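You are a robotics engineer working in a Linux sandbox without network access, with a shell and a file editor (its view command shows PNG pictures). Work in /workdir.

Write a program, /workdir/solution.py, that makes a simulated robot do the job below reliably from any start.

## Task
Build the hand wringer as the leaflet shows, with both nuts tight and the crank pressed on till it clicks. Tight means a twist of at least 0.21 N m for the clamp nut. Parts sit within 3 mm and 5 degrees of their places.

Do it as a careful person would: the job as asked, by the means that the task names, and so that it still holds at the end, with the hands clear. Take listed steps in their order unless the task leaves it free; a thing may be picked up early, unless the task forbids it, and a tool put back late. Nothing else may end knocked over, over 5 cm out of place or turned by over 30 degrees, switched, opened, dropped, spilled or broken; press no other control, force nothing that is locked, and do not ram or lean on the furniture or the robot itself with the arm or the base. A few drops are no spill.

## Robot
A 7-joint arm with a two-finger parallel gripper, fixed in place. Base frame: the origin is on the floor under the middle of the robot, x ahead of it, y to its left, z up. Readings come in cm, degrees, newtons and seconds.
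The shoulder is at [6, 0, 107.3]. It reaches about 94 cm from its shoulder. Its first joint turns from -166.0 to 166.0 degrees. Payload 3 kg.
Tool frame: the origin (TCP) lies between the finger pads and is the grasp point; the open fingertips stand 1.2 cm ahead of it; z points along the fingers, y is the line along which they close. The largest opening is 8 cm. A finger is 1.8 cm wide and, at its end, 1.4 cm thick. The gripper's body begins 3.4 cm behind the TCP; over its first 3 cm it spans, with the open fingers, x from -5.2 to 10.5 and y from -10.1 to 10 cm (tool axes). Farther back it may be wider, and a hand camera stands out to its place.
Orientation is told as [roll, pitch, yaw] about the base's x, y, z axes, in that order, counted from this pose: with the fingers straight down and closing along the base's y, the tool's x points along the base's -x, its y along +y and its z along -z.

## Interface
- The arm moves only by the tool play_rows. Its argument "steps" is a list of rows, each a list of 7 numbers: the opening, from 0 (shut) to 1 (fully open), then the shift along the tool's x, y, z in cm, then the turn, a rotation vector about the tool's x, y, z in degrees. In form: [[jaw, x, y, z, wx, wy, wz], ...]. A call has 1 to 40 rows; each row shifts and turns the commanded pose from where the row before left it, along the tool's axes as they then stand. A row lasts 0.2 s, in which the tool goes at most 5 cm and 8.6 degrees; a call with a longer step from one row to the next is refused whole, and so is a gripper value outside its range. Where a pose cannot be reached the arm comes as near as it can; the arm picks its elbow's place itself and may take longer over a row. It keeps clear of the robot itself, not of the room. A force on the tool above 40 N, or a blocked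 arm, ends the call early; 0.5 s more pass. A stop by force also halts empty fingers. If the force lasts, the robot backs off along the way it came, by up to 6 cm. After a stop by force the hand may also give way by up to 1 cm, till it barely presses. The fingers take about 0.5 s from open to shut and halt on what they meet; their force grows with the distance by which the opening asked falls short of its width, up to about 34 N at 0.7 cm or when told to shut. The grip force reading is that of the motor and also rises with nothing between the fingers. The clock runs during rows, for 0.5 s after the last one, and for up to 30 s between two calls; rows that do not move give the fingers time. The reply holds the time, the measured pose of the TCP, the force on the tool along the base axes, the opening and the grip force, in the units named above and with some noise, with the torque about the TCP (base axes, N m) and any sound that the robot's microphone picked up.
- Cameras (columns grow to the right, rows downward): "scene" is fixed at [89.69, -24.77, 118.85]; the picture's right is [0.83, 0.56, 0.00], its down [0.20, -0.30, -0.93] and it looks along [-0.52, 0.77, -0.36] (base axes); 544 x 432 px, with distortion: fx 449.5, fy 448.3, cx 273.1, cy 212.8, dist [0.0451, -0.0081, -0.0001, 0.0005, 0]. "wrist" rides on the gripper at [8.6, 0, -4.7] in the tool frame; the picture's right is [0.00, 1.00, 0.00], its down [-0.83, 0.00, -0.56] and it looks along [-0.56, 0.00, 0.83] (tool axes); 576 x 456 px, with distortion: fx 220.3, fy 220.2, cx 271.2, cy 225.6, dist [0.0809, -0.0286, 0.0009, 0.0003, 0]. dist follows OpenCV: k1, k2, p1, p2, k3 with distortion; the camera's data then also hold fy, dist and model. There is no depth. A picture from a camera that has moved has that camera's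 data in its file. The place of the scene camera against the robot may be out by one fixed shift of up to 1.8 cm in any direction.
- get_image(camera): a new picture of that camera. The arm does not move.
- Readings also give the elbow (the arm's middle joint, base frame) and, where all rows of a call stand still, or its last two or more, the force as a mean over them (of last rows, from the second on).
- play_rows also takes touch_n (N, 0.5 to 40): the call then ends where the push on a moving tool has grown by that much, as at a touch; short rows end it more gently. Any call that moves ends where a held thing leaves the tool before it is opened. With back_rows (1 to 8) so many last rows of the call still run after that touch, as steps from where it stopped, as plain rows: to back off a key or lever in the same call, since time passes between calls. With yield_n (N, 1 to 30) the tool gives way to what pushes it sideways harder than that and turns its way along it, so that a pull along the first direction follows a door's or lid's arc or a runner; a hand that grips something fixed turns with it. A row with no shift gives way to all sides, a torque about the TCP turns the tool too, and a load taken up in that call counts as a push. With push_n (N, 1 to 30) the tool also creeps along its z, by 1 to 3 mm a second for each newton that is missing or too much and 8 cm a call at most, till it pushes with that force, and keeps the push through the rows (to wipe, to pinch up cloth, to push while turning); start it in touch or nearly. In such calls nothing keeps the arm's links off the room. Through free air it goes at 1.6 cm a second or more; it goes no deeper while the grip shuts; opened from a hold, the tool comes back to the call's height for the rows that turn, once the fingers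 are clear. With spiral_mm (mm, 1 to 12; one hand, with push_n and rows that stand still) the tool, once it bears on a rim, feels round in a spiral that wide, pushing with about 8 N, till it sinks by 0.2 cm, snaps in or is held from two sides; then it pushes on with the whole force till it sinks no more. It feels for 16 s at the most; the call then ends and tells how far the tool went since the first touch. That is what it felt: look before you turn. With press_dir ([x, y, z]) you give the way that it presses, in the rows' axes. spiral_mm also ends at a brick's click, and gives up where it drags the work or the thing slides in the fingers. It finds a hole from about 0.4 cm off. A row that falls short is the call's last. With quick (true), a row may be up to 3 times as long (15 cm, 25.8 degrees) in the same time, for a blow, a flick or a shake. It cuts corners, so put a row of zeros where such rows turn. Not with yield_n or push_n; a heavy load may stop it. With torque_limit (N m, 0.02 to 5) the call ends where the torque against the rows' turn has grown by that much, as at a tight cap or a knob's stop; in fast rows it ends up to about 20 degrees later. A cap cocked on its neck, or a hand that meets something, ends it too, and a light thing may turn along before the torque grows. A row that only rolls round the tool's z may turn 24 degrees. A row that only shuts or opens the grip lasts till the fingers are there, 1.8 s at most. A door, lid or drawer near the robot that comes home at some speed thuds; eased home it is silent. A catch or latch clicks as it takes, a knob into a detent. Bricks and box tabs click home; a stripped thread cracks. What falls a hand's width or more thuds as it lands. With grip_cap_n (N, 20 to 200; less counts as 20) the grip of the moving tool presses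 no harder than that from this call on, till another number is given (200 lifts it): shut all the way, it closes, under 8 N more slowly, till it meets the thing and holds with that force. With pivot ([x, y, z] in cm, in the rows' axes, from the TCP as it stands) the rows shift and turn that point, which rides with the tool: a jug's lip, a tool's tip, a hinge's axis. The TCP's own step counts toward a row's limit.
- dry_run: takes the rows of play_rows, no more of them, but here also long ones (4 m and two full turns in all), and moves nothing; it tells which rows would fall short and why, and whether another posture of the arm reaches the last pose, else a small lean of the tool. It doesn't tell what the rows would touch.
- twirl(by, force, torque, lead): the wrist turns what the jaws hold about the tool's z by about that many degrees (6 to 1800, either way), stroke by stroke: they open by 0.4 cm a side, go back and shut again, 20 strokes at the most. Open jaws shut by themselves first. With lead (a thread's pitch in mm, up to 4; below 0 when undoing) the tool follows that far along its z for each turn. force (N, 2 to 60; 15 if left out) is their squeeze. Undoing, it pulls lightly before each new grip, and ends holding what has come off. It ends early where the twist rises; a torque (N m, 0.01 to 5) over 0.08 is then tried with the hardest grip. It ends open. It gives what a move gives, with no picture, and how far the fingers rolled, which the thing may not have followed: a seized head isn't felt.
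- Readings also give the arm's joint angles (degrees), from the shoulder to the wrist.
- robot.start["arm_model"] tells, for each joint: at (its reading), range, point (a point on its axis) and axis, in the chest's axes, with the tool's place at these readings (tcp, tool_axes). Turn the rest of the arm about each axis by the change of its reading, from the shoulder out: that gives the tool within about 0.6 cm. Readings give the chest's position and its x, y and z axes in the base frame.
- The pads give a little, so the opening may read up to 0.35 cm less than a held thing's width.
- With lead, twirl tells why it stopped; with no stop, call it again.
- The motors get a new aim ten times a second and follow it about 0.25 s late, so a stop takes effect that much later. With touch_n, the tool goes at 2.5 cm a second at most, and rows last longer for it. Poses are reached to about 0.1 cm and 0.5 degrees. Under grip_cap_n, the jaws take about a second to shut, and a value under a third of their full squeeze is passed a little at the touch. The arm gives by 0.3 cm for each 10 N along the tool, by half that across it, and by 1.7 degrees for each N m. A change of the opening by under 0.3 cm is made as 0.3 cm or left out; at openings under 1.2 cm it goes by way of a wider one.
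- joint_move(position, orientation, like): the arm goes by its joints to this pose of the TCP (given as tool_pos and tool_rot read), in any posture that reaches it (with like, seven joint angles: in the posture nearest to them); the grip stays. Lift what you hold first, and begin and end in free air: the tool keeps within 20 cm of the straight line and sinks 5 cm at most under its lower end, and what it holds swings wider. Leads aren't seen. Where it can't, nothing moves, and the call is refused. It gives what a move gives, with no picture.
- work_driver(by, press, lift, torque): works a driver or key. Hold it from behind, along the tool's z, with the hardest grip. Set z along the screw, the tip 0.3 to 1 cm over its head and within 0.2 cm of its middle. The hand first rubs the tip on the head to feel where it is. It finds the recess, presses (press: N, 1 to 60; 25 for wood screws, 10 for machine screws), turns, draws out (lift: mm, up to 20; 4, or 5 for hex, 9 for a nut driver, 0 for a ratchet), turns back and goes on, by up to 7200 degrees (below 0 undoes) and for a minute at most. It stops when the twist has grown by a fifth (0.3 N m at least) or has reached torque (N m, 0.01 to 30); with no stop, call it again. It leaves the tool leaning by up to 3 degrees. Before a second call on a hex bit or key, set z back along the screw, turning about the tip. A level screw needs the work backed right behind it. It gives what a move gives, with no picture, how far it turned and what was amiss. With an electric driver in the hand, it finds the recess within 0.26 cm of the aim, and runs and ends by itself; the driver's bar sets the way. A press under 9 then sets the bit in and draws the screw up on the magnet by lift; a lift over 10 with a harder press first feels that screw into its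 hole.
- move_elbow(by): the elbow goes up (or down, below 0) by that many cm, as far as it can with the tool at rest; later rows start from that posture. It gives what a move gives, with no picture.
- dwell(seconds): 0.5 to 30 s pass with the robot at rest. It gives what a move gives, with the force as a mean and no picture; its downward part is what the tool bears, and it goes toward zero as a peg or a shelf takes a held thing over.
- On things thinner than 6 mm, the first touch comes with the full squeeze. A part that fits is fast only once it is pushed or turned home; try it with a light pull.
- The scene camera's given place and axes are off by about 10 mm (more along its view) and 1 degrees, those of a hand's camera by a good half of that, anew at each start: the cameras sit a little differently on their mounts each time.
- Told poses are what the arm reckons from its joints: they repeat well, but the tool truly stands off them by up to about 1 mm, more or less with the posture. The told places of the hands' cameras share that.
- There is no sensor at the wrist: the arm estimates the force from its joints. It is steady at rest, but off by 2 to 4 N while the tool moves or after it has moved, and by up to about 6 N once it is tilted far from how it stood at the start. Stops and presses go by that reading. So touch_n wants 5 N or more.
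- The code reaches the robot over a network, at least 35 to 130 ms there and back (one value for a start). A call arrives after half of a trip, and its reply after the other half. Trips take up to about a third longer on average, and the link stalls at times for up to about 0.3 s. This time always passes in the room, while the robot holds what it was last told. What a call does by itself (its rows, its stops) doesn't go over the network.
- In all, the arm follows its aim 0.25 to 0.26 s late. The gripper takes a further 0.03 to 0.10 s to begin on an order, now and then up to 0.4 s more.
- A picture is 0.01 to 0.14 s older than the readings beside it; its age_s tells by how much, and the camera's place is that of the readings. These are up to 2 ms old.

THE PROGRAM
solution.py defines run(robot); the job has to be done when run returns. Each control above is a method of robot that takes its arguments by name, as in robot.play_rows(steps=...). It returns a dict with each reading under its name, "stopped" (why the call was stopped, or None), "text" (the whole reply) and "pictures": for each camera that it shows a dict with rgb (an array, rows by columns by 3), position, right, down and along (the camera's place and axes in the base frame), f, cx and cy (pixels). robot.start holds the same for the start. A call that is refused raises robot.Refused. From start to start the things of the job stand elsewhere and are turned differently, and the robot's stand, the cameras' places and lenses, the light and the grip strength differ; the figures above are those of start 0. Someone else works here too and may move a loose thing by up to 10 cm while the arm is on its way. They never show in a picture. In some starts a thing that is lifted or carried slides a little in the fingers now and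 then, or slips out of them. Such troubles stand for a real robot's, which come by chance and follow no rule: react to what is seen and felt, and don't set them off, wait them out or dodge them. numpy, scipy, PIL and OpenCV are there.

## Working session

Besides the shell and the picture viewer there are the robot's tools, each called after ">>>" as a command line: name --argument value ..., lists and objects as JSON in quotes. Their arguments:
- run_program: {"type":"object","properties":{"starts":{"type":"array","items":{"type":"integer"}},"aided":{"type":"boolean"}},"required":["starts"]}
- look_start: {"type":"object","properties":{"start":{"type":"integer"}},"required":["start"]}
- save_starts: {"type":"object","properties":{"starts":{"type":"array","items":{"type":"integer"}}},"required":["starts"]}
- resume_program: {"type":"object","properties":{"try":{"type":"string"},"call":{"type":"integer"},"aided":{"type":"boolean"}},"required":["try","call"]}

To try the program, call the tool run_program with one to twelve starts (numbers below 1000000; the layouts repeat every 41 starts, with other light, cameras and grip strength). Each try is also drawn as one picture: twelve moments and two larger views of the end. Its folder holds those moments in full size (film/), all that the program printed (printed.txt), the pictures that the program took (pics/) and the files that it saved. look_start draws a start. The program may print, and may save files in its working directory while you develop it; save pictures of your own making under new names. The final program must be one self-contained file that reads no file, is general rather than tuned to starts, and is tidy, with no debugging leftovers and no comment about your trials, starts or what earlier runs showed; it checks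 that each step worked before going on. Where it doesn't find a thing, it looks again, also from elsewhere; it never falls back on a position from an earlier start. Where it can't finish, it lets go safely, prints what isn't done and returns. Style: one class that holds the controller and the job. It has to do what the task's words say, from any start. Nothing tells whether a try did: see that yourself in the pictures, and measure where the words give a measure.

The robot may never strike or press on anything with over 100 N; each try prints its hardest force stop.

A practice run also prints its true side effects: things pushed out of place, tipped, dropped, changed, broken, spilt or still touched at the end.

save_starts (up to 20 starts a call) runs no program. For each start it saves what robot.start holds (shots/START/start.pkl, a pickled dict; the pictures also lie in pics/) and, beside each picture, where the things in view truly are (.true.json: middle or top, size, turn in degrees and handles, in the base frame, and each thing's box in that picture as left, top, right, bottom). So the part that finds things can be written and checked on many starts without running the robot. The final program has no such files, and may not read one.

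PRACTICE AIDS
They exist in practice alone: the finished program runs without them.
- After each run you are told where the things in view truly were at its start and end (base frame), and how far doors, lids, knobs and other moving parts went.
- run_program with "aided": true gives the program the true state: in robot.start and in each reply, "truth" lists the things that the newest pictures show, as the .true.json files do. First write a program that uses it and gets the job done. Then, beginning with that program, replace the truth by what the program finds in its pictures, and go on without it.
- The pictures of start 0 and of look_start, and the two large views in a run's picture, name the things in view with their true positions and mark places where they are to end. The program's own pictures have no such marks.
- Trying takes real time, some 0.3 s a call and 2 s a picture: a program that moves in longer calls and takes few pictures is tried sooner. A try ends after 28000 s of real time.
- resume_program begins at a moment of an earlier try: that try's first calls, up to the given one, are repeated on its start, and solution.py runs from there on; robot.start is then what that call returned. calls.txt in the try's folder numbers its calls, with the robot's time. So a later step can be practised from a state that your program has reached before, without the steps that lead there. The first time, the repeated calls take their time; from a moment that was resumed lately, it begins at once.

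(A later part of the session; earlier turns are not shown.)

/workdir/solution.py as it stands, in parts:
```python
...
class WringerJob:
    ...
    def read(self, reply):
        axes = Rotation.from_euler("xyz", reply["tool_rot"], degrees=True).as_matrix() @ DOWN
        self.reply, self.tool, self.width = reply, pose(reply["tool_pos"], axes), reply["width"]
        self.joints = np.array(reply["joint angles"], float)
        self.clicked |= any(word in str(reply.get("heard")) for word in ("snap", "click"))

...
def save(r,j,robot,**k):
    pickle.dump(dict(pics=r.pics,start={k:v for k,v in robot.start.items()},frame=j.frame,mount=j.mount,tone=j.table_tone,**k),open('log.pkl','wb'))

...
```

```bash
cd /workdir; head -32 runs/047_start211/log.txt | cut -c1-260; grep -v -E "^\[|^  #" runs/047_start211/log.txt; cat kin.out | cut -c1-250; cat /tmp/kin.err
```

```text
[0 72] STEP bronze block call 15
[0 72] take top roller [ -1.5 -19.    2.7] lean 0 w 3.8 jaw 5.8 q3 -0 plan_setting_down cpu 18
[10 118]   fit settle 1 [ 0.03 -0.04 -0.03  0.    0.   -0.01] q0.97
[10 118]   fit settle 2 [-0.02  0.02 -0.02  0.    0.01  0.01] q0.96
[15 126]   hold w 3.74 truth-est (tool) [-0.07 -0.07 -0.08] tilt90
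[17 130]   hold w 3.74 truth-est (tool) [-0.01 -0.03 -0.09] tilt90
[21 137] take bronze block [  6.3 -25.5   1.1] lean 21 w 3.0 jaw 5.0 q3 2 plan_setting_down cpu 20
[23 143]   fit settle 1 [-0.08 -0.07 -0.   -0.    0.    0.2 ] q0.89
[28 150]   hold w 2.96 truth-est (tool) [-0.08 -0.04 -0.13] tilt0
[30 158]   hold w 2.96 truth-est (tool) [ 0.01 -0.06 -0.07] tilt0
[34 165] take bronze block [21.4 -7.4  1.1] lean 0 w 1.9 jaw 3.9 q3 0 plan_seating cpu 21
[38 176]   fit settle 1 [ 0.05  0.01  0.   -0.   -0.    1.24] q0.89
[43 183]   hold w 1.83 truth-est (tool) [-0.01 -0.01  0.07] tilt1
[45 191]   hold w 1.83 truth-est (tool) [-0.08 -0.01 -0.02] tilt1
[48 198]   touch 6 at [10.99  0.02 18.24] F [ 3.3 -2.   1.3]
[51 202]   touch 6 at [11.07 -0.09 17.99] F [ 1.8 -0.4  1.8]
[54 205]   touch 6 at [11.13 -0.04 18.05] F [ 1.2 -0.2  3.1]
[57 208]   touch 6 at [11.2  -0.03 18.16] F [ 2.  -1.3  1.6]
[63 217]   painted 30 0.56
[65 221]   painted 135 0.90
[65 221]   seated truth-seat [-0.03  0.04  0.02] tilt0
[65 221] STEP bronze block call 80
[65 221] take bronze block [-26.  -12.    1.1] lean 0 w 1.9 jaw 3.9 q3 0 plan_seating cpu 23
[67 228]   fit settle 1 [-0.04 -0.13  0.   -0.    0.   -0.24] q0.90
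[72 236]   hold w 1.83 truth-est (tool) [-0.08 -0.01 -0.05] tilt0
[74 243]   hold w 1.83 truth-est (tool) [-0.03 -0.06 -0.05] tilt1
  #78 play_rows {'steps': 3} t 253.8 p [31.12, 46.61, 90.69] [0.2, 0.1, 44.8] F [0.0, -2.6, 0.7] M [0.59, 0.09, 0.07] w 2.73 0.2 q [49, 11, 13, 131, -4, 38, 20] heard: thud thud
[80 256]   painted 39 0.78
[82 259]   painted 136 0.94
[82 259]   seated truth-seat [-0.02 -0.04  0.02] tilt0
[82 259] STEP drive roller call 97
[82 259] take drive roller [ -1.6 -12.6   2.7] lean 0 w 3.8 jaw 5.8 q3 0 plan_seating cpu 24
The wringer is built.
 0 ok    74s jm5 pre[l27 e0]>(-16,10)r79 ROUGH10.4 pr:L5 br:L7 br:L7 pr:L2 pr:L2 spr[l0 e-62] sp:JM(7,13)r78 spr[l0 e64] sp:L6 nu:L2 nut[l35 e-1]>(15,11)r77 nu:JM(15,11)r77 nu:L4 cra>(-24,-1)r73 cr:L6 cr:L0
 1 ok    32s jm2 spr[l28 e-1]>(14,1)r67 sp:L0 br:L3 br:L7 pr:L6 pr:L6 sp:L2 sp:L6 nu:L0 nut[l0 e33] nu:L4 cra[l0 e-33]>(-22,-4)r69 cr:L0 cr:L6
 2 ok    50s jm7 pre>(-9,11)r72 ROUGH3.4 pr:D9(-9,11)r73 br:L5 br:L7 pr:L2 pre[l7 e-33]>(6,11)r68 pr:JM(6,11)r68 pr:L2 sp:L4 spr[l7 e34] sp:D0(18,6)r62 nu:L0 nu:L6 cra[l0 e-63] cr:D12(-19,6)r72
 3 ok    51s jm2 br:D0(-20,-24)r43 br:L7 pr:L6 pr:L2 sp:D0(-8,13)r69 sp:L6 nut[l21 e0]>(3,12)r66 nu:D12(3,12)r67 nu:L4 nut[l28 e-0]>(9,10)r64 nu:D15(9,11)r65 nu:L2 cra>(-27,7)r71 cr:L0 cr:L6
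 4 ok    95s jm5 nut[l26 e37]>(-5,13)r84 ROUGH8.0 nu:D12(-4,12)r84 cra[l35 e-30]>(-22,8)r85 cr:L7 bro[l49 e29] br:D1(-18,-6)r71 br:L3 pr:L4 pr:L6 spr[l7 e33] sp:L2 sp:L6 nu:L0 nut[l21 e31]>(22,11)r80 nu:L2 nu:L4 cr:L6
 5 ok    17s jm6 br:L3 br:L3 pr:D0(-20,-21)r46 pre[l21 e-1] pr:JM(18,8)r59 sp:L2 sp:D0(38,4)r60 nu:L0 nu:D3(39,-1)r56 cra[l0 e-64] cr:D18(-20,12)r71
 6 ok    50s jm6 top>(-1,-19)r32 bro[l21 e2]>(6,-26)r25 br:L6 br:L2 br:L3 pr:L4 pr:L3 spr[l0 e-66] sp:JM(9,10)r60 sp:D0(4,-8)r43 nut[l0 e37] nu:L2 nu:L4 cra[l0 e-35] cr:JM(-18,5)r60
 7 ok    43s jm3 br:L5 br:L3 pr:L4 pr:L6 sp:L2 sp:L6 nut[l0 e34] nu:L0 nut[l28 e0]>(-4,11)r69 nu:D12(-4,11)r69 nu:L4 cra[l0 e-33] cr:L6
 8 ok    47s jm4 br:L5 br:L7 pr:L6 pr:L6 sp:D0(1,12)r69 sp:L6 nu:L0 nut[l28 e-0]>(6,10)r66 nu:JM(6,10)r66 nu:L4 cr:L6
 9 ok    28s jm5 bro[l0 e34] br:L6 bro[l7 e-62]>(-19,12)r80 br:JM(-19,12)r80 br:L2 pr:L5 pre[l14 e-32] pr:D0(16,11)r71 sp:D0(1,11)r73 sp:L6 nu:L0 nu:L4 cr:D12(-22,1)r72
10 ok    46s jm5 bro[l8 e78]>(-6,10)r73 ROUGH4.1 br:D12(-6,10)r73 br:L3 br:L2 pr:L2 pr:L6 sp:L2 sp:L6 nut[l0 e34] nu:L0 nu:L4 cra[l0 e-32] cr:D12(-19,6)r73
11 ok    53s jm7 cra>(-29,4)r86 ROUGH6.4 cr:L6 br:L3 br:L3 pre[l28 e7] pr:D0(-15,-8)r68 pre[l49 e-1] pr:D1(17,-0)r57 sp:L2 spr[l21 e-0] sp:D0(13,9)r67 be:JM(-33,-13)r79 nut[l0 e34] nu:L0 nut[l28 e-0]>(7,9)r69 nu:D0(7,9)r69 nu:D3(26,8)r63 cra>(-12,-18
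12 ok    26s jm5 br:L5 br:D0(31,11)r69 pr:D0(-20,-11)r53 pr:L2 sp:L2 sp:D0(22,-17)r39 nu:L0 nu:L4 cra[l0 e-34]>(-20,5)r66 cr:JM(-19,5)r66 cr:L0
13 ok    67s jm9 bro>(10,-8)r41 ROUGH5.0 br:D9(9,-8)r41 br:D0(-22,-20)r40 br:L3 pr:L4 pr:L2 sp:L2 spr[l0 e67] sp:D0(20,6)r57 nu:L2 nu:L4 cra[l0 e-35] cr:D21(-20,4)r59
14 ok    47s jm2 cra[l26 e-3]>(-22,7)r84 ROUGH8.3 cr:L3 bro[l35 e4] br:D1(-17,-4)r72 br:L3 pr:L6 pr:L2 spr[l0 e32] sp:D0(-0,10)r78 sp:L6 nu:L0 nut[l28 e31]>(26,20)r86 nu:L2 nu:L4 cr:L0
15 ok    40s jm3 cra[l7 e-32]>(-23,6)r76 cr:L4 br:L5 br:L3 pre[l21 e0] pr:L3 pr:L2 sp:L2 sp:D0(6,14)r75 nu:L0 nu:L4 cr:L6
16 ok    25s jm2 br:L3 br:L3 pr:L4 pre[l0 e34]>(-1,9)r66 pr:D12(-1,9)r66 pr:L2 sp:L4 sp:L6 nu:L0 nu:L4 cra>(-25,0)r69 cr:L6 cr:L0
17 ok    87s jm7 bro[l4 e52]>(-5,9)r77 ROUGH4.9 br:D12(-5,9)r77 br:L4 br:L3 pre[l21 e0] pr:D0(-27,7)r84 pr:L2 sp:L4 spr[l7 e33] sp:L6 nu:L0 nut>(39,11)r81 nu:L2 nu:L4 cra[l0 e-63]>(-23,-0)r75 cr:JM(-22,-0)r75 cr:L0
18 ok    81s jm6 spr[l40 e-6]>(12,9)r79 ROUGH16.6 sp:D12(12,9)r79 nut[l7 e32]>(1,10)r79 nu:D12(1,10)r79 br:D2(-38,-4)r76 bro[l7 e62] br:L3 pr:L2 pr:L6 sp:L4 sp:L6 nu:L2 nu:L2 cra>(-21,-2)r70 cr:L0 cr:L6
19 ok    26s jm5 bro[l21 e1] br:L5 br:L5 pr:L4 pre[l42 e0] pr:D0(9,8)r59 spr[l0 e35] sp:D0(25,5)r59 sp:D0(9,12)r63 nu:L2 nu:L4 cra[l0 e-33] cr:D21(-23,9)r66
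20 ok    27s jm3 br:L3 bro>(-7,-24)r41 br:L7 br:L3 pre[l0 e64] pr:D0(-8,9)r68 pre[l0 e-34]>(5,8)r62 pr:JM(5,8)r62 pr:L2 sp:D0(5,13)r66 sp:D3(35,2)r54 nu:L0 nu:L6 cra>(-19,7)r72 cr:L4 cr:L0
21 ok    35s jm7 br:D3(-34,2)r75 br:L3 pre[l7 e-65] pr:JM(8,9)r61 pre[l14 e-34] pr:D4(17,9)r60 sp:L2 spr[l7 e33] sp:D0(-7,8)r64 nu:L0 nu:D3(19,-2)r49 cra>(-27,2)r70 cr:D12(-26,2)r69 cr:L0
22 ok    34s jm3 br:L5 br:D0(28,10)r77 pr:L2 pre[l21 e-0]>(19,6)r68 pr:L6 pr:L2 sp:D0(15,-10)r52 spr[l35 e-0] sp:D3(16,1)r62 nu:L2 nu:L4 cra>(-25,-0)r58 cr:L2 cr:L6
23 ok    32s jm5 bro[l28 e-0] br:D0(-13,11)r68 br:L7 pr:D0(-38,14)r79 pre[l35 e-0]>(5,8)r64 pr:D12(5,8)r64 pr:L2 spr[l7 e-33] sp:D0(10,12)r69 sp:D0(20,-14)r47 nu:L2 nut[l0 e66] nu:L4 cra[l0 e-34] cr:L6
24 ok    59s jm7 pre[l7 e63]>(-7,10)r75 pr:D12(-7,10)r75 br:L7 br:L7 dri[l7 e-36] pr:L2 pr:L2 spr[l0 e34] sp:L2 sp:L6 nu:L0 nu:L6 cra>(-26,2)r77 cr:L6 cr:L0
25 ok    46s jm2 br:L7 br:L3 pr:L2 pre>(-2,12)r72 pr:D6(-2,12)r72 pr:L2 sp:L2 sp:L6 nut[l0 e34] nu:L0 nut[l7 e36]>(18,1)r60 nu:L2 nu:L4 cr:D12(-22,0)r68
26 ok    64s jm9 br:L7 br:L3 pre[l7 e-34]>(-18,-0)r63 pr:L2 pr:L2 pre>(7,12)r73 pr:D12(7,13)r74 pr:L0 spr[l7 e64] sp:D3(17,5)r68 sp:L6 nu:L2 nut[l14 e35]>(23,5)r70 nu:L6 nu:L4 cra[l0 e-32]>(-22,8)r73 cr:L4 cr:L6
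27 ok    13s jm3 br:D1(-29,-12)r51 bro[l28 e-2]>(28,22)r81 br:L1 br:D1(28,-8)r54 pr:L2 pr:L6 sp:D0(13,-8)r48 sp:D3(36,0)r65 nu:L2 nu:L4 cr:L6
28 ok    46s jm4 pre[l21 e0]>(-7,9)r69 pr:D12(-7,9)r70 br:L3 br:L7 pre[l21 e-0] pr:D0(12,11)r70 pr:L2 sp:L2 sp:L6 nu:L2 nut[l14 e-32]>(18,10)r71 nu:JM(18,11)r71 nu:L4 cra>(-20,-8)r57 cr:L0 cr:L6
29 ok    37s jm6 br:L4 br:L7 pr:L4 pre[l28 e-7] pr:D2(24,-1)r64 sp:L2 spr[l21 e0] sp:L4 nu:L0 nut[l21 e-0]>(15,10)r74 nu:JM(16,10)r74 nu:L4 cra[l0 e-32]>(-22,2)r73 cr:L0 cr:L6
30 ok    51s jm5 br:L5 bro[l0 e-64] br:D0(1,11)r68 pr:L2 pre[l28 e-3] pr:JM(21,1)r65 sp:D0(41,-7)r71 spr[l28 e0] sp:D3(17,5)r67 nu:L2 nut[l21 e0]>(17,10)r71 nu:D12(16,10)r71 nu:L2 cra>(-26,2)r60 cr:L0 cr:L6
31 ok   167s jm6 SHOVE(-12,12)r80(-17,11)r81 bro>(-17,11)r81 ROUGH8.1 br:D12(-19,12)r82 pre[l5 e-32]>(9,12)r78 ROUGH6.4 pr:D12(7,12)r77 br:L2 br:L3 pr:L4 pr:L2 sp:L2 spr[l28 e-0] sp:L2 nu:L0 nut>(24,9)r77 nu:L2 nu:L4 cr:L6
32 ok    66s jm6 nut>(3,9)r70 nu:D12(3,9)r70 bro[l0 e34] br:L2 bro>(-4,11)r72 br:D12(-4,11)r72 br:L2 pr:L6 pre[l0 e34] pr:L2 sp:L2 sp:L6 nu:L2 nut>(36,13)r80 nu:L2 nu:L4 cra>(-23,-6)r62 cr:L0 cr:L6
33 ok    39s jm6 br:L7 br:L5 pr:L4 pre[l0 e-33]>(7,11)r70 pr:D12(7,11)r70 pr:L2 sp:L2 sp:L6 nut[l0 e65] nu:L0 nut[l21 e0]>(13,11)r70 nu:D12(13,11)r70 nu:L2 cra[l0 e-62] cr:L6
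34 ok    26s jm3 br:L3 br:D0(32,6)r64 pr:D0(3,10)r64 pre>(20,-1)r54 pr:L0 pr:L2 sp:L2 sp:D2(31,-2)r56 nu:L0 nut[l0 e66] nu:L4 cra>(-27,0)r65 cr:L6 cr:L0
35 ok    50s jm6 br:L5 br:L7 pr:L2 pre>(2,12)r69 pr:D6(2,13)r69 pr:L2 spr[l14 e-65] sp:D3(-16,-1)r63 sp:L6 nu:L0 nut[l0 e65] nu:L4 cra[l0 e-33]>(-21,6)r72 cr:JM(-21,6)r71 cr:L0
36 ok    35s jm4 br:L2 bro>(3,12)r69 br:D12(3,12)r69 br:L3 pr:L6 pre[l0 e65] pr:L2 spr[l42 e-3] sp:D0(-3,-7)r52 spr[l21 e0] sp:D0(12,10)r66 nu:L0 nut>(26,21)r78 nu:L2 nu:L4 cr:L6
37 ok    44s jm8 br:L7 br:L3 pre[l21 e-0] pr:D0(-8,11)r67 pre[l0 e36] pr:L2 sp:L2 spr[l7 e36] sp:L6 nut[l0 e33] nu:L0 nut[l21 e0]>(16,10)r65 nu:JM(16,11)r65 nu:L4 cra[l0 e-33] cr:D18(-20,8)r69
38 ok    47s jm6 br:L7 br:L3 pr:L6 pr:L2 sp:D0(-2,12)r73 sp:L6 nu:L2 nut[l21 e-0]>(-13,11)r73 nu:D9(-13,11)r73 nu:L2 cra>(-24,0)r66 cr:L0 cr:L6
39 ok    81s jm6 bro[l12 e-24]>(24,6)r78 ROUGH4.8 br:D9(24,6)r78 nut[l0 e-32]>(3,11)r74 nu:D12(3,11)r74 nut[l0 e-63]>(9,10)r76 nu:D12(9,10)r76 br:JM(-30,-10)r51 br:L0 pr:D0(-26,8)r68 pre[l35 e-0] pr:L7 sp:L2 sp:D3(30,4)r81 nu:L2 nu:L2 cra>(-23,-4)r56
40 ok    47s jm4 pre>(18,9)r76 ROUGH3.8 pr:L5 br:L3 br:L7 pr:L4 pr:L2 spr[l0 e32] sp:D0(2,9)r75 sp:L6 nu:L2 nut[l0 e32] nu:L4 cra>(-24,-3)r68 cr:L0 cr:L6
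```

```bash
cd /workdir; ls runs/044_start208/pics | grep png | tr '\n' ' '; cat runs/044_start208/printed.txt
```

```text
000_scene.png 000_wrist.png 002_wrist.png 005_wrist.png 007_wrist.png 010_wrist.png 012_wrist.png 015_wrist.png 018_wrist.png 024_wrist.png 027_wrist.png 034_wrist.png 039_wrist.png 042_wrist.png 048_wrist.png 051_wrist.png 058_wrist.png 061_wrist.png 063_wrist.png 066_wrist.png 072_wrist.png 074_wrist.png 084_wrist.png 087_wrist.png 089_wrist.png 095_wrist.png 098_wrist.png 110_wrist.png 112_wrist.png 118_wrist.png 120_wrist.png 130_wrist.png 135_wrist.png 137_wrist.png 143_wrist.png 146_wrist.png 156_wrist.png 159_wrist.png 161_wrist.png 166_wrist.png 170_wrist.png 218_wrist.png 220_wrist.png 225_wrist.png 228_wrist.png 237_wrist.png 242_wrist.png 244_wrist.png 249_wrist.png 251_wrist.png 320_wrist.png 323_wrist.png 325_wrist.png 327_wrist.png 329_wrist.png 332_wrist.png 335_wrist.png 337_wrist.png 339_wrist.png 341_wrist.png 343_wrist.png 345_wrist.png 348_wrist.png 350_wrist.png 352_wrist.png 354_wrist.png 356_wrist.png 358_wrist.png 363_wrist.png 365_wrist.png 367_wrist.png 369_wrist.png 372_wrist.png 376_wrist.png 379_wrist.png 382_wrist.png 384_wrist.png 386_wrist.png 388_wrist.png 390_wrist.png 392_wrist.png 395_wrist.png 400_wrist.png 402_wrist.png 408_wrist.png 413_wrist.png 416_wrist.png 435_wrist.png 437_wrist.png 442_wrist.png 445_wrist.png 452_wrist.png 457_wrist.png 459_wrist.png 478_wrist.png 480_wrist.png 482_wrist.png 487_wrist.png 489_wrist.png 495_wrist.png 498_wrist.png 503_wrist.png 506_wrist.png 513_wrist.png 517_wrist.png nut: the part is not where it lay
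nut: the part is not where it lay
The wringer is built.
```

View /workdir/runs/044_start208/film.png

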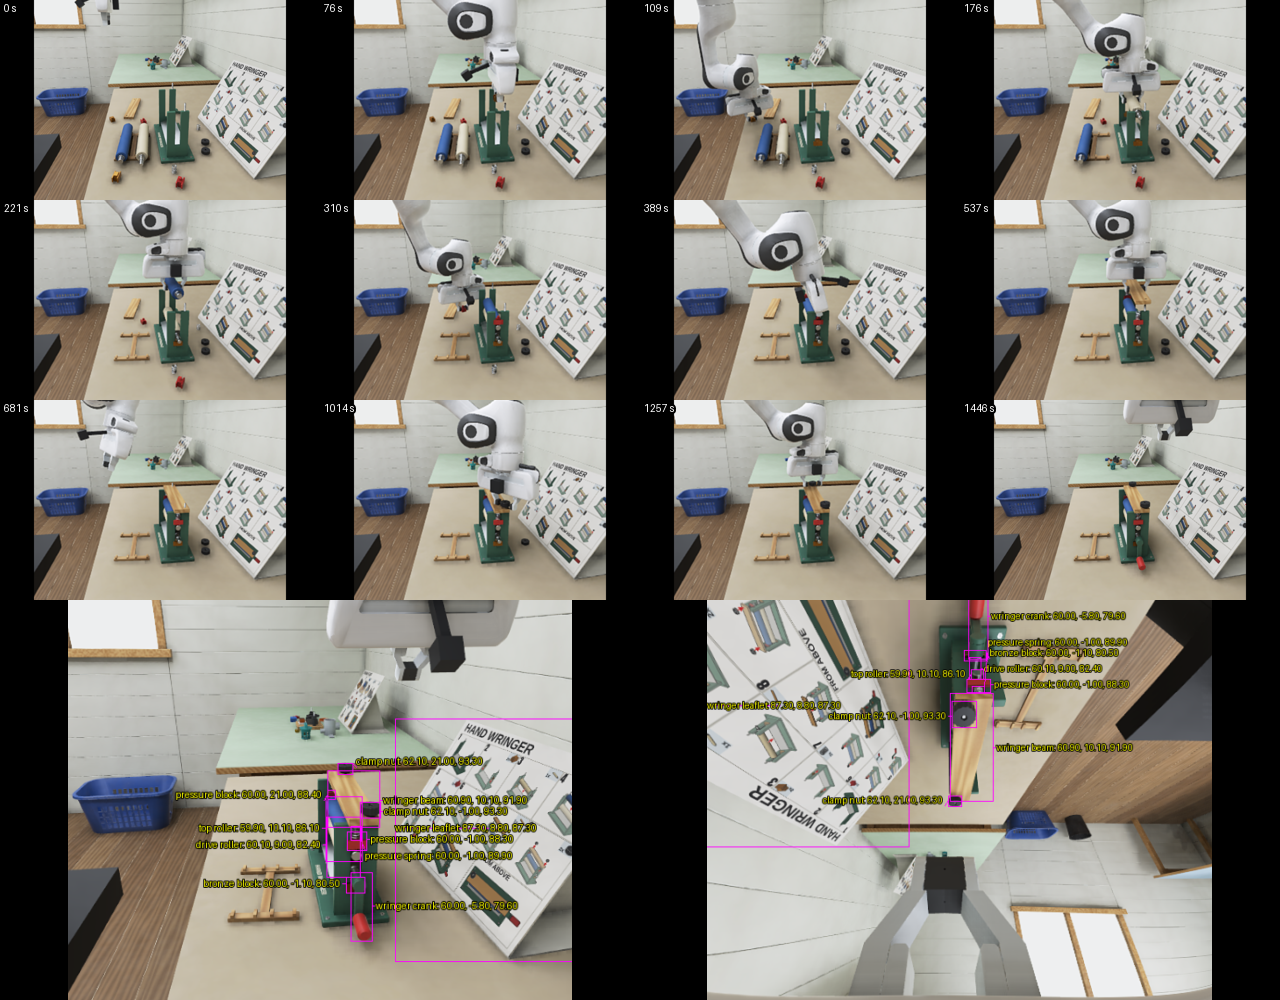

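```bash
cd /workdir; cat src/p*.py > solution.py; python3 -m py_compile solution.py; md5sum solution.py; wc -l solution.py; awk 'length>120' solution.py; grep -n -E "truth|open\(|pickle|print\(" solution.py; python3 - <<'EOF'
import ast,re,collections
s=open('/workdir/solution.py').read(); t=ast.parse(s)
names=[n.name for n in ast.walk(t) if isinstance(n,(ast.FunctionDef,ast.ClassDef))]
for n in t.body:
    if isinstance(n,ast.Assign): names+=[x.id for g in n.targets for x in ast.walk(g) if isinstance(x,ast.Name)]
    if isinstance(n,(ast.Import,ast.ImportFrom)): names+=[a.asname or a.name for a in n.names]
print('unused',[n for n in names if len(re.findall(r'\b'+n+r'\b',s))<2])
from PIL import Image,ImageDraw
ids=['061','063','066','072','074','161','166','170','218','220','225','228']
W=Image.new('RGB',(4*432,3*342))
for i,k in enumerate(ids):
    im=Image.open(f'/workdir/runs/044_start208/pics/{k}_wrist.png').convert('RGB').resize((432,342)); ImageDraw.Draw(im).text((4,4),k,fill=(255,0,0)); W.paste(im,(i%4*432,i//4*342))
W.save('/tmp/s208.png')
EOF
cp -r src src_old12
```

```text
a7cc8c155e850366083a778ab0c18377  solution.py
1852 solution.py
1733:                print(f"{name}: {trouble}")
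1842:            print("The wringer is built.")
1844:            print(f"Stopped: {trouble}. Not fitted: {', '.join(name for name, _ in todo) or 'nothing'}.")
unused ['run', '__init__']
```

>>> run_program --starts '[252,236,212,213,214,215]'

```text
start 252: the program ran to its end; ended at 1358 s after 478 calls; force stops 0; side effects: none; picture: runs/048_start252/film.png
truly, at the start (base frame, cm): drive roller middle [29.5, 30.5, 76.7], turned -134.0 degrees; top roller middle [24.4, 26.5, 76.7], turned -134.0 degrees; bronze block middle [25.3, 16.4, 75.1], turned 50.0 degrees; pressure block middle [17.8, 51.1, 75.4], turned -61.0 degrees; pressure spring middle [51.9, 39.4, 75.2], turned -87.0 degrees; bronze block middle [48.8, 18.5, 75.1], turned -140.0 degrees; pressure block middle [61.3, 29.4, 75.4], turned 33.0 degrees; pressure spring middle [36.5, 30.8, 75.2], turned -112.0 degrees; wringer beam middle [8.8, 58.8, 74.6], turned 53.0 degrees; clamp nut middle [55.5, 23.8, 74.8], turned -80.0 degrees; clamp nut middle [60.6, 17.0, 74.8], turned -46.0 degrees; wringer crank middle [25.7, 54.6, 75.0], turned 43.0 degrees
truly, at the end (base frame, cm): drive roller middle [39.6, 38.3, 82.4], turned -135.0 degrees; top roller middle [38.9, 38.9, 86.1], turned 45.0 degrees; bronze block middle [31.1, 46.7, 80.5], turned 135.0 degrees; pressure block middle [31.1, 46.7, 88.3], turned -45.0 degrees; pressure spring middle [31.0, 46.7, 89.9], turned 63.0 degrees; bronze block middle [46.6, 31.1, 80.5], turned -45.0 degrees; pressure block middle [46.6, 31.2, 88.3], turned -45.0 degrees; pressure spring middle [46.6, 31.1, 89.9], turned 78.0 degrees; wringer beam middle [39.7, 39.6, 91.9], turned -45.0 degrees; clamp nut middle [32.6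, 48.2, 93.3], turned -103.0 degrees; clamp nut middle [48.2, 32.6, 93.3], turned -60.0 degrees; wringer crank middle [50.0, 27.8, 79.6], turned 50.0 degrees; wringer leaflet middle [61.4, 56.2, 87.3], turned -32.0 degrees
bronze block: the part is not where it lay
top roller: the part lies otherwise than planned for
spring: the held thing left the tool; the commanded pose is now the measured one
spring: the part does not go in
The wringer is built.

start 236: the program ran to its end; ended at 1373 s after 417 calls; force stops 0; side effects: none; picture: runs/048_start236/film.png
truly, at the start (base frame, cm): drive roller middle [32.4, 45.9, 76.7], turned -135.0 degrees; top roller middle [27.2, 42.0, 76.7], turned -135.0 degrees; bronze block middle [45.9, 69.6, 75.1], turned 94.0 degrees; pressure block middle [20.4, 57.7, 75.4], turned -113.0 degrees; pressure spring middle [51.7, 28.3, 75.2], turned 97.0 degrees; bronze block middle [54.3, 24.8, 75.1], turned 25.0 degrees; pressure block middle [60.6, 55.3, 75.4], turned 60.0 degrees; pressure spring middle [56.7, 40.4, 75.2], turned -78.0 degrees; wringer beam middle [13.9, 81.9, 74.6], turned -70.0 degrees; clamp nut middle [42.0, 25.1, 74.8], turned 36.0 degrees; clamp nut middle [69.6, 42.7, 74.8], turned 43.0 degrees; wringer crank middle [26.0, 67.9, 75.0], turned 43.0 degrees
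truly, at the end (base frame, cm): drive roller middle [46.6, 52.5, 82.4], turned -135.0 degrees; top roller middle [46.0, 53.0, 86.1], turned 45.0 degrees; bronze block middle [38.1, 60.8, 80.5], turned -45.0 degrees; pressure block middle [53.8, 45.2, 88.4], turned 135.0 degrees; pressure spring middle [53.8, 45.2, 90.0], turned -99.0 degrees; bronze block middle [53.7, 45.2, 80.5], turned -44.0 degrees; pressure block middle [38.2, 60.8, 88.3], turned 135.0 degrees; pressure spring middle [38.2, 60.7, 89.9], turned 152.0 degrees; wringer beam middle [46.7, 53.8, 91.9], turned -45.0 degrees; clamp nut middle [55.2, 46.7, 93.3], turned 28.0 degrees; clamp nut middle [39.7, 62.3, 93.3], turned 115.0 degrees; wringer crank middle [57.1, 42.0, 79.6], turned 45.0 degrees; wringer leaflet middle [63.4, 72.8, 87.3], turned -47.0 degrees
bronze block: the grip missed
crank: stopped in row 6: the held thing left the tool; the commanded pose is now the measured one
crank: stopped in row 7: the held thing left the tool; the commanded pose is now the measured one
crank: stopped in row 8: the held thing left the tool; the commanded pose is now the measured one
The wringer is built.

start 212: the program ran to its end; ended at 1047 s after 296 calls; force stops 0; side effects: none; picture: runs/048_start212/film.png
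truly, at the start (base frame, cm): drive roller middle [28.7, 34.8, 76.7], turned -134.0 degrees; top roller middle [23.6, 30.8, 76.7], turned -134.0 degrees; bronze block middle [15.9, 59.4, 75.1], turned -150.0 degrees; pressure block middle [1.6, 67.6, 75.4], turned -118.0 degrees; pressure spring middle [58.5, 23.6, 75.2], turned 122.0 degrees; bronze block middle [40.2, 32.3, 75.1], turned 152.0 degrees; pressure block middle [58.6, 30.9, 75.4], turned -72.0 degrees; pressure spring middle [68.0, 38.1, 75.2], turned 135.0 degrees; wringer beam middle [16.9, 78.3, 74.6], turned 40.0 degrees; clamp nut middle [40.4, 59.5, 74.8], turned -131.0 degrees; clamp nut middle [56.5, 36.3, 74.8], turned 86.0 degrees; wringer crank middle [19.4, 66.7, 75.0], turned 58.0 degrees
truly, at the end (base frame, cm): drive roller middle [36.0, 48.9, 82.4], turned -135.0 degrees; top roller middle [35.3, 49.6, 86.1], turned 45.0 degrees; bronze block middle [27.5, 57.3, 80.5], turned -45.0 degrees; pressure block middle [27.5, 57.3, 88.4], turned -45.0 degrees; pressure spring middle [43.1, 41.7, 90.0], turned -81.0 degrees; bronze block middle [43.1, 41.7, 80.5], turned 135.0 degrees; pressure block middle [43.1, 41.7, 88.4], turned 135.0 degrees; pressure spring middle [27.5, 57.3, 90.0], turned -83.0 degrees; wringer beam middle [36.1, 50.2, 91.9], turned -45.0 degrees; clamp nut middle [29.0, 58.8, 93.3], turned 5.0 degrees; clamp nut middle [44.6, 43.2, 93.3], turned 64.0 degrees; wringer crank middle [46.5, 38.5, 79.6], turned 45.0 degrees; wringer leaflet middle [56.1, 70.5, 87.3], turned -63.0 degrees
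The wringer is built.

start 213: the program ran to its end; ended at 1478 s after 379 calls; force stops 0; side effects: none; picture: runs/048_start213/film.png
truly, at the start (base frame, cm): drive roller middle [31.0, 36.8, 76.7], turned -135.0 degrees; top roller middle [25.8, 32.9, 76.7], turned -135.0 degrees; bronze block middle [12.6, 61.9, 75.1], turned 19.0 degrees; pressure block middle [16.0, 51.5, 75.4], turned 65.0 degrees; pressure spring middle [48.4, 53.8, 75.2], turned -146.0 degrees; bronze block middle [24.4, 25.4, 75.1], turned 31.0 degrees; pressure block middle [42.9, 23.4, 75.4], turned 99.0 degrees; pressure spring middle [45.3, 14.0, 75.2], turned -149.0 degrees; wringer beam middle [9.9, 73.3, 74.6], turned 60.0 degrees; clamp nut middle [50.1, 48.6, 74.8], turned 114.0 degrees; clamp nut middle [51.4, 23.7, 74.8], turned -169.0 degrees; wringer crank middle [22.8, 65.3, 75.0], turned 53.0 degrees; roller rest middle [27.9, 35.0, 74.7], turned -45.0 degrees
truly, at the end (base frame, cm): drive roller middle [39.5, 45.4, 82.4], turned -135.0 degrees; top roller middle [38.9, 46.0, 86.1], turned 45.0 degrees; bronze block middle [31.0, 53.8, 80.5], turned -45.0 degrees; pressure block middle [31.1, 53.8, 88.3], turned -45.0 degrees; pressure spring middle [31.0, 53.7, 89.9], turned -11.0 degrees; bronze block middle [46.6, 38.2, 80.5], turned -45.0 degrees; pressure block middle [46.6, 38.2, 88.3], turned 135.0 degrees; pressure spring middle [46.6, 38.2, 89.9], turned 11.0 degrees; wringer beam middle [39.6, 46.6, 91.9], turned -45.0 degrees; clamp nut middle [32.6, 55.2, 93.3], turned 69.0 degrees; clamp nut middle [48.1, 39.7, 93.3], turned -165.0 degrees; wringer crank middle [50.0, 34.9, 79.6], turned 54.0 degrees; wringer leaflet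 middle [58.2, 68.3, 87.3], turned -46.0 degrees
nut: the part is not where it lay
nut: not found
The wringer is built.

start 214: the program ran to its end; ended at 1182 s after 319 calls; force stops 0; side effects: none; picture: runs/048_start214/film.png
truly, at the start (base frame, cm): drive roller middle [26.0, 45.0, 76.7], turned -138.0 degrees; top roller middle [20.6, 41.4, 76.7], turned -138.0 degrees; bronze block middle [33.7, 74.7, 75.1], turned -115.0 degrees; pressure block middle [22.5, 59.6, 75.4], turned -34.0 degrees; pressure spring middle [47.6, 60.0, 75.2], turned -20.0 degrees; bronze block middle [54.7, 41.1, 75.1], turned 108.0 degrees; pressure block middle [57.5, 49.1, 75.4], turned -44.0 degrees; pressure spring middle [47.3, 38.5, 75.2], turned 167.0 degrees; wringer beam middle [0.7, 76.7, 74.6], turned -94.0 degrees; clamp nut middle [38.5, 33.3, 74.8], turned 15.0 degrees; clamp nut middle [49.1, 32.9, 74.8], turned -49.0 degrees; wringer crank middle [21.2, 68.2, 75.0], turned 60.0 degrees
truly, at the end (base frame, cm): drive roller middle [39.5, 52.5, 82.4], turned -135.0 degrees; top roller middle [38.8, 53.1, 86.1], turned 45.0 degrees; bronze block middle [31.0, 60.8, 80.5], turned 135.0 degrees; pressure block middle [31.1, 60.9, 88.4], turned 135.0 degrees; pressure spring middle [31.0, 60.9, 90.0], turned 12.0 degrees; bronze block middle [46.6, 45.3, 80.5], turned 135.0 degrees; pressure block middle [46.6, 45.3, 88.3], turned 135.0 degrees; pressure spring middle [46.6, 45.3, 89.9], turned -98.0 degrees; wringer beam middle [39.5, 53.8, 91.9], turned -45.0 degrees; clamp nut middle [32.6, 62.3, 93.3], turned -15.0 degrees; clamp nut middle [48.1, 46.8, 93.3], turned -51.0 degrees; wringer crank middle [50.0, 42.0,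 79.6], turned -138.0 degrees; wringer leaflet middle [61.8, 72.1, 87.3], turned -29.0 degrees
pressure block: the part is not where it lay
The wringer is built.

start 215: the program ran to its end; ended at 985 s after 305 calls; force stops 0; side effects: none; picture: runs/048_start215/film.png
truly, at the start (base frame, cm): drive roller middle [39.0, 37.6, 76.7], turned -131.0 degrees; top roller middle [34.2, 33.3, 76.7], turned -131.0 degrees; bronze block middle [14.2, 81.4, 75.1], turned 164.0 degrees; pressure block middle [23.1, 57.4, 75.4], turned -74.0 degrees; pressure spring middle [55.0, 24.4, 75.2], turned 107.0 degrees; bronze block middle [45.2, 61.2, 75.1], turned 164.0 degrees; pressure block middle [64.1, 25.7, 75.4], turned -100.0 degrees; pressure spring middle [49.5, 19.6, 75.2], turned -151.0 degrees; wringer beam middle [13.4, 63.5, 74.6], turned 52.0 degrees; clamp nut middle [59.0, 37.2, 74.8], turned 94.0 degrees; clamp nut middle [46.2, 15.7, 74.8], turned -140.0 degrees; wringer crank middle [30.2, 66.0, 75.0], turned 56.0 degrees; roller rest middle [36.1, 35.6, 74.7], turned -41.0 degrees
truly, at the end (base frame, cm): drive roller middle [43.0, 48.9, 82.4], turned -135.0 degrees; top roller middle [42.4, 49.4, 86.1], turned 45.0 degrees; bronze block middle [50.1, 41.7, 80.5], turned 136.0 degrees; pressure block middle [34.6, 57.3, 88.3], turned -45.0 degrees; pressure spring middle [50.3, 41.6, 89.9], turned -97.0 degrees; bronze block middle [34.6, 57.3, 80.5], turned 135.0 degrees; pressure block middle [50.2, 41.7, 88.3], turned -45.0 degrees; pressure spring middle [34.7, 57.2, 89.9], turned 4.0 degrees; wringer beam middle [43.1, 50.3, 91.9], turned -45.0 degrees; clamp nut middle [36.1, 58.8, 93.3], turned -58.0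 degrees; clamp nut middle [51.7, 43.2, 93.3], turned -137.0 degrees; wringer crank middle [53.5, 38.5, 79.6], turned 52.0 degrees
The wringer is built.
```

```bash
cd /workdir; md5sum solution.py; cat judge.py | head -40; ls /tmp/s208.png
```

```text
a7cc8c155e850366083a778ab0c18377  solution.py
"""dev: paste-free check of an end state: judge(text of the 'truly, at the end' line)"""
import re,sys,numpy as np
def judge(line):
    P=[(n.strip(),np.array(eval(c)),float(y)) for n,c,y in re.findall(r'([a-z ]+?) middle (\[.*?\]), turned (\S+) degrees',line)]
    g=lambda n:[p for p in P if p[0]==n]
    top=g('top roller')[0]; d=g('drive roller')[0]
    a=np.radians(d[2]+90); X=np.array([np.cos(a),np.sin(a),0]); Y=np.cross((0,0,1),X); O=np.r_[top[1][:2],74]
    want={'bronze block':(11,0,6.5),'drive roller':(.9,0,8.4),'top roller':(0,0,12.1),'pressure block':(11,0,14.3),'pressure spring':(11,0,15.9),'wringer beam':(0,1.05,17.9),'clamp nut':(11,2.1,19.3),'wringer crank':(15.65,0,5.6)}
    return {n:[((np.array([abs((p[1]-O)@X),(p[1]-O)@Y,p[1][2]-74]))-w).round(2).tolist() for p in g(n)] for n,w in want.items()}
if __name__=='__main__':
    for l in sys.stdin:
        if 'middle' in l:
            r=judge(l); print(l[:8],sum(map(len,r.values())),'parts, worst',max((np.linalg.norm(e).round(2),n) for n,v in r.items() for e in v))
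/tmp/s208.png
```

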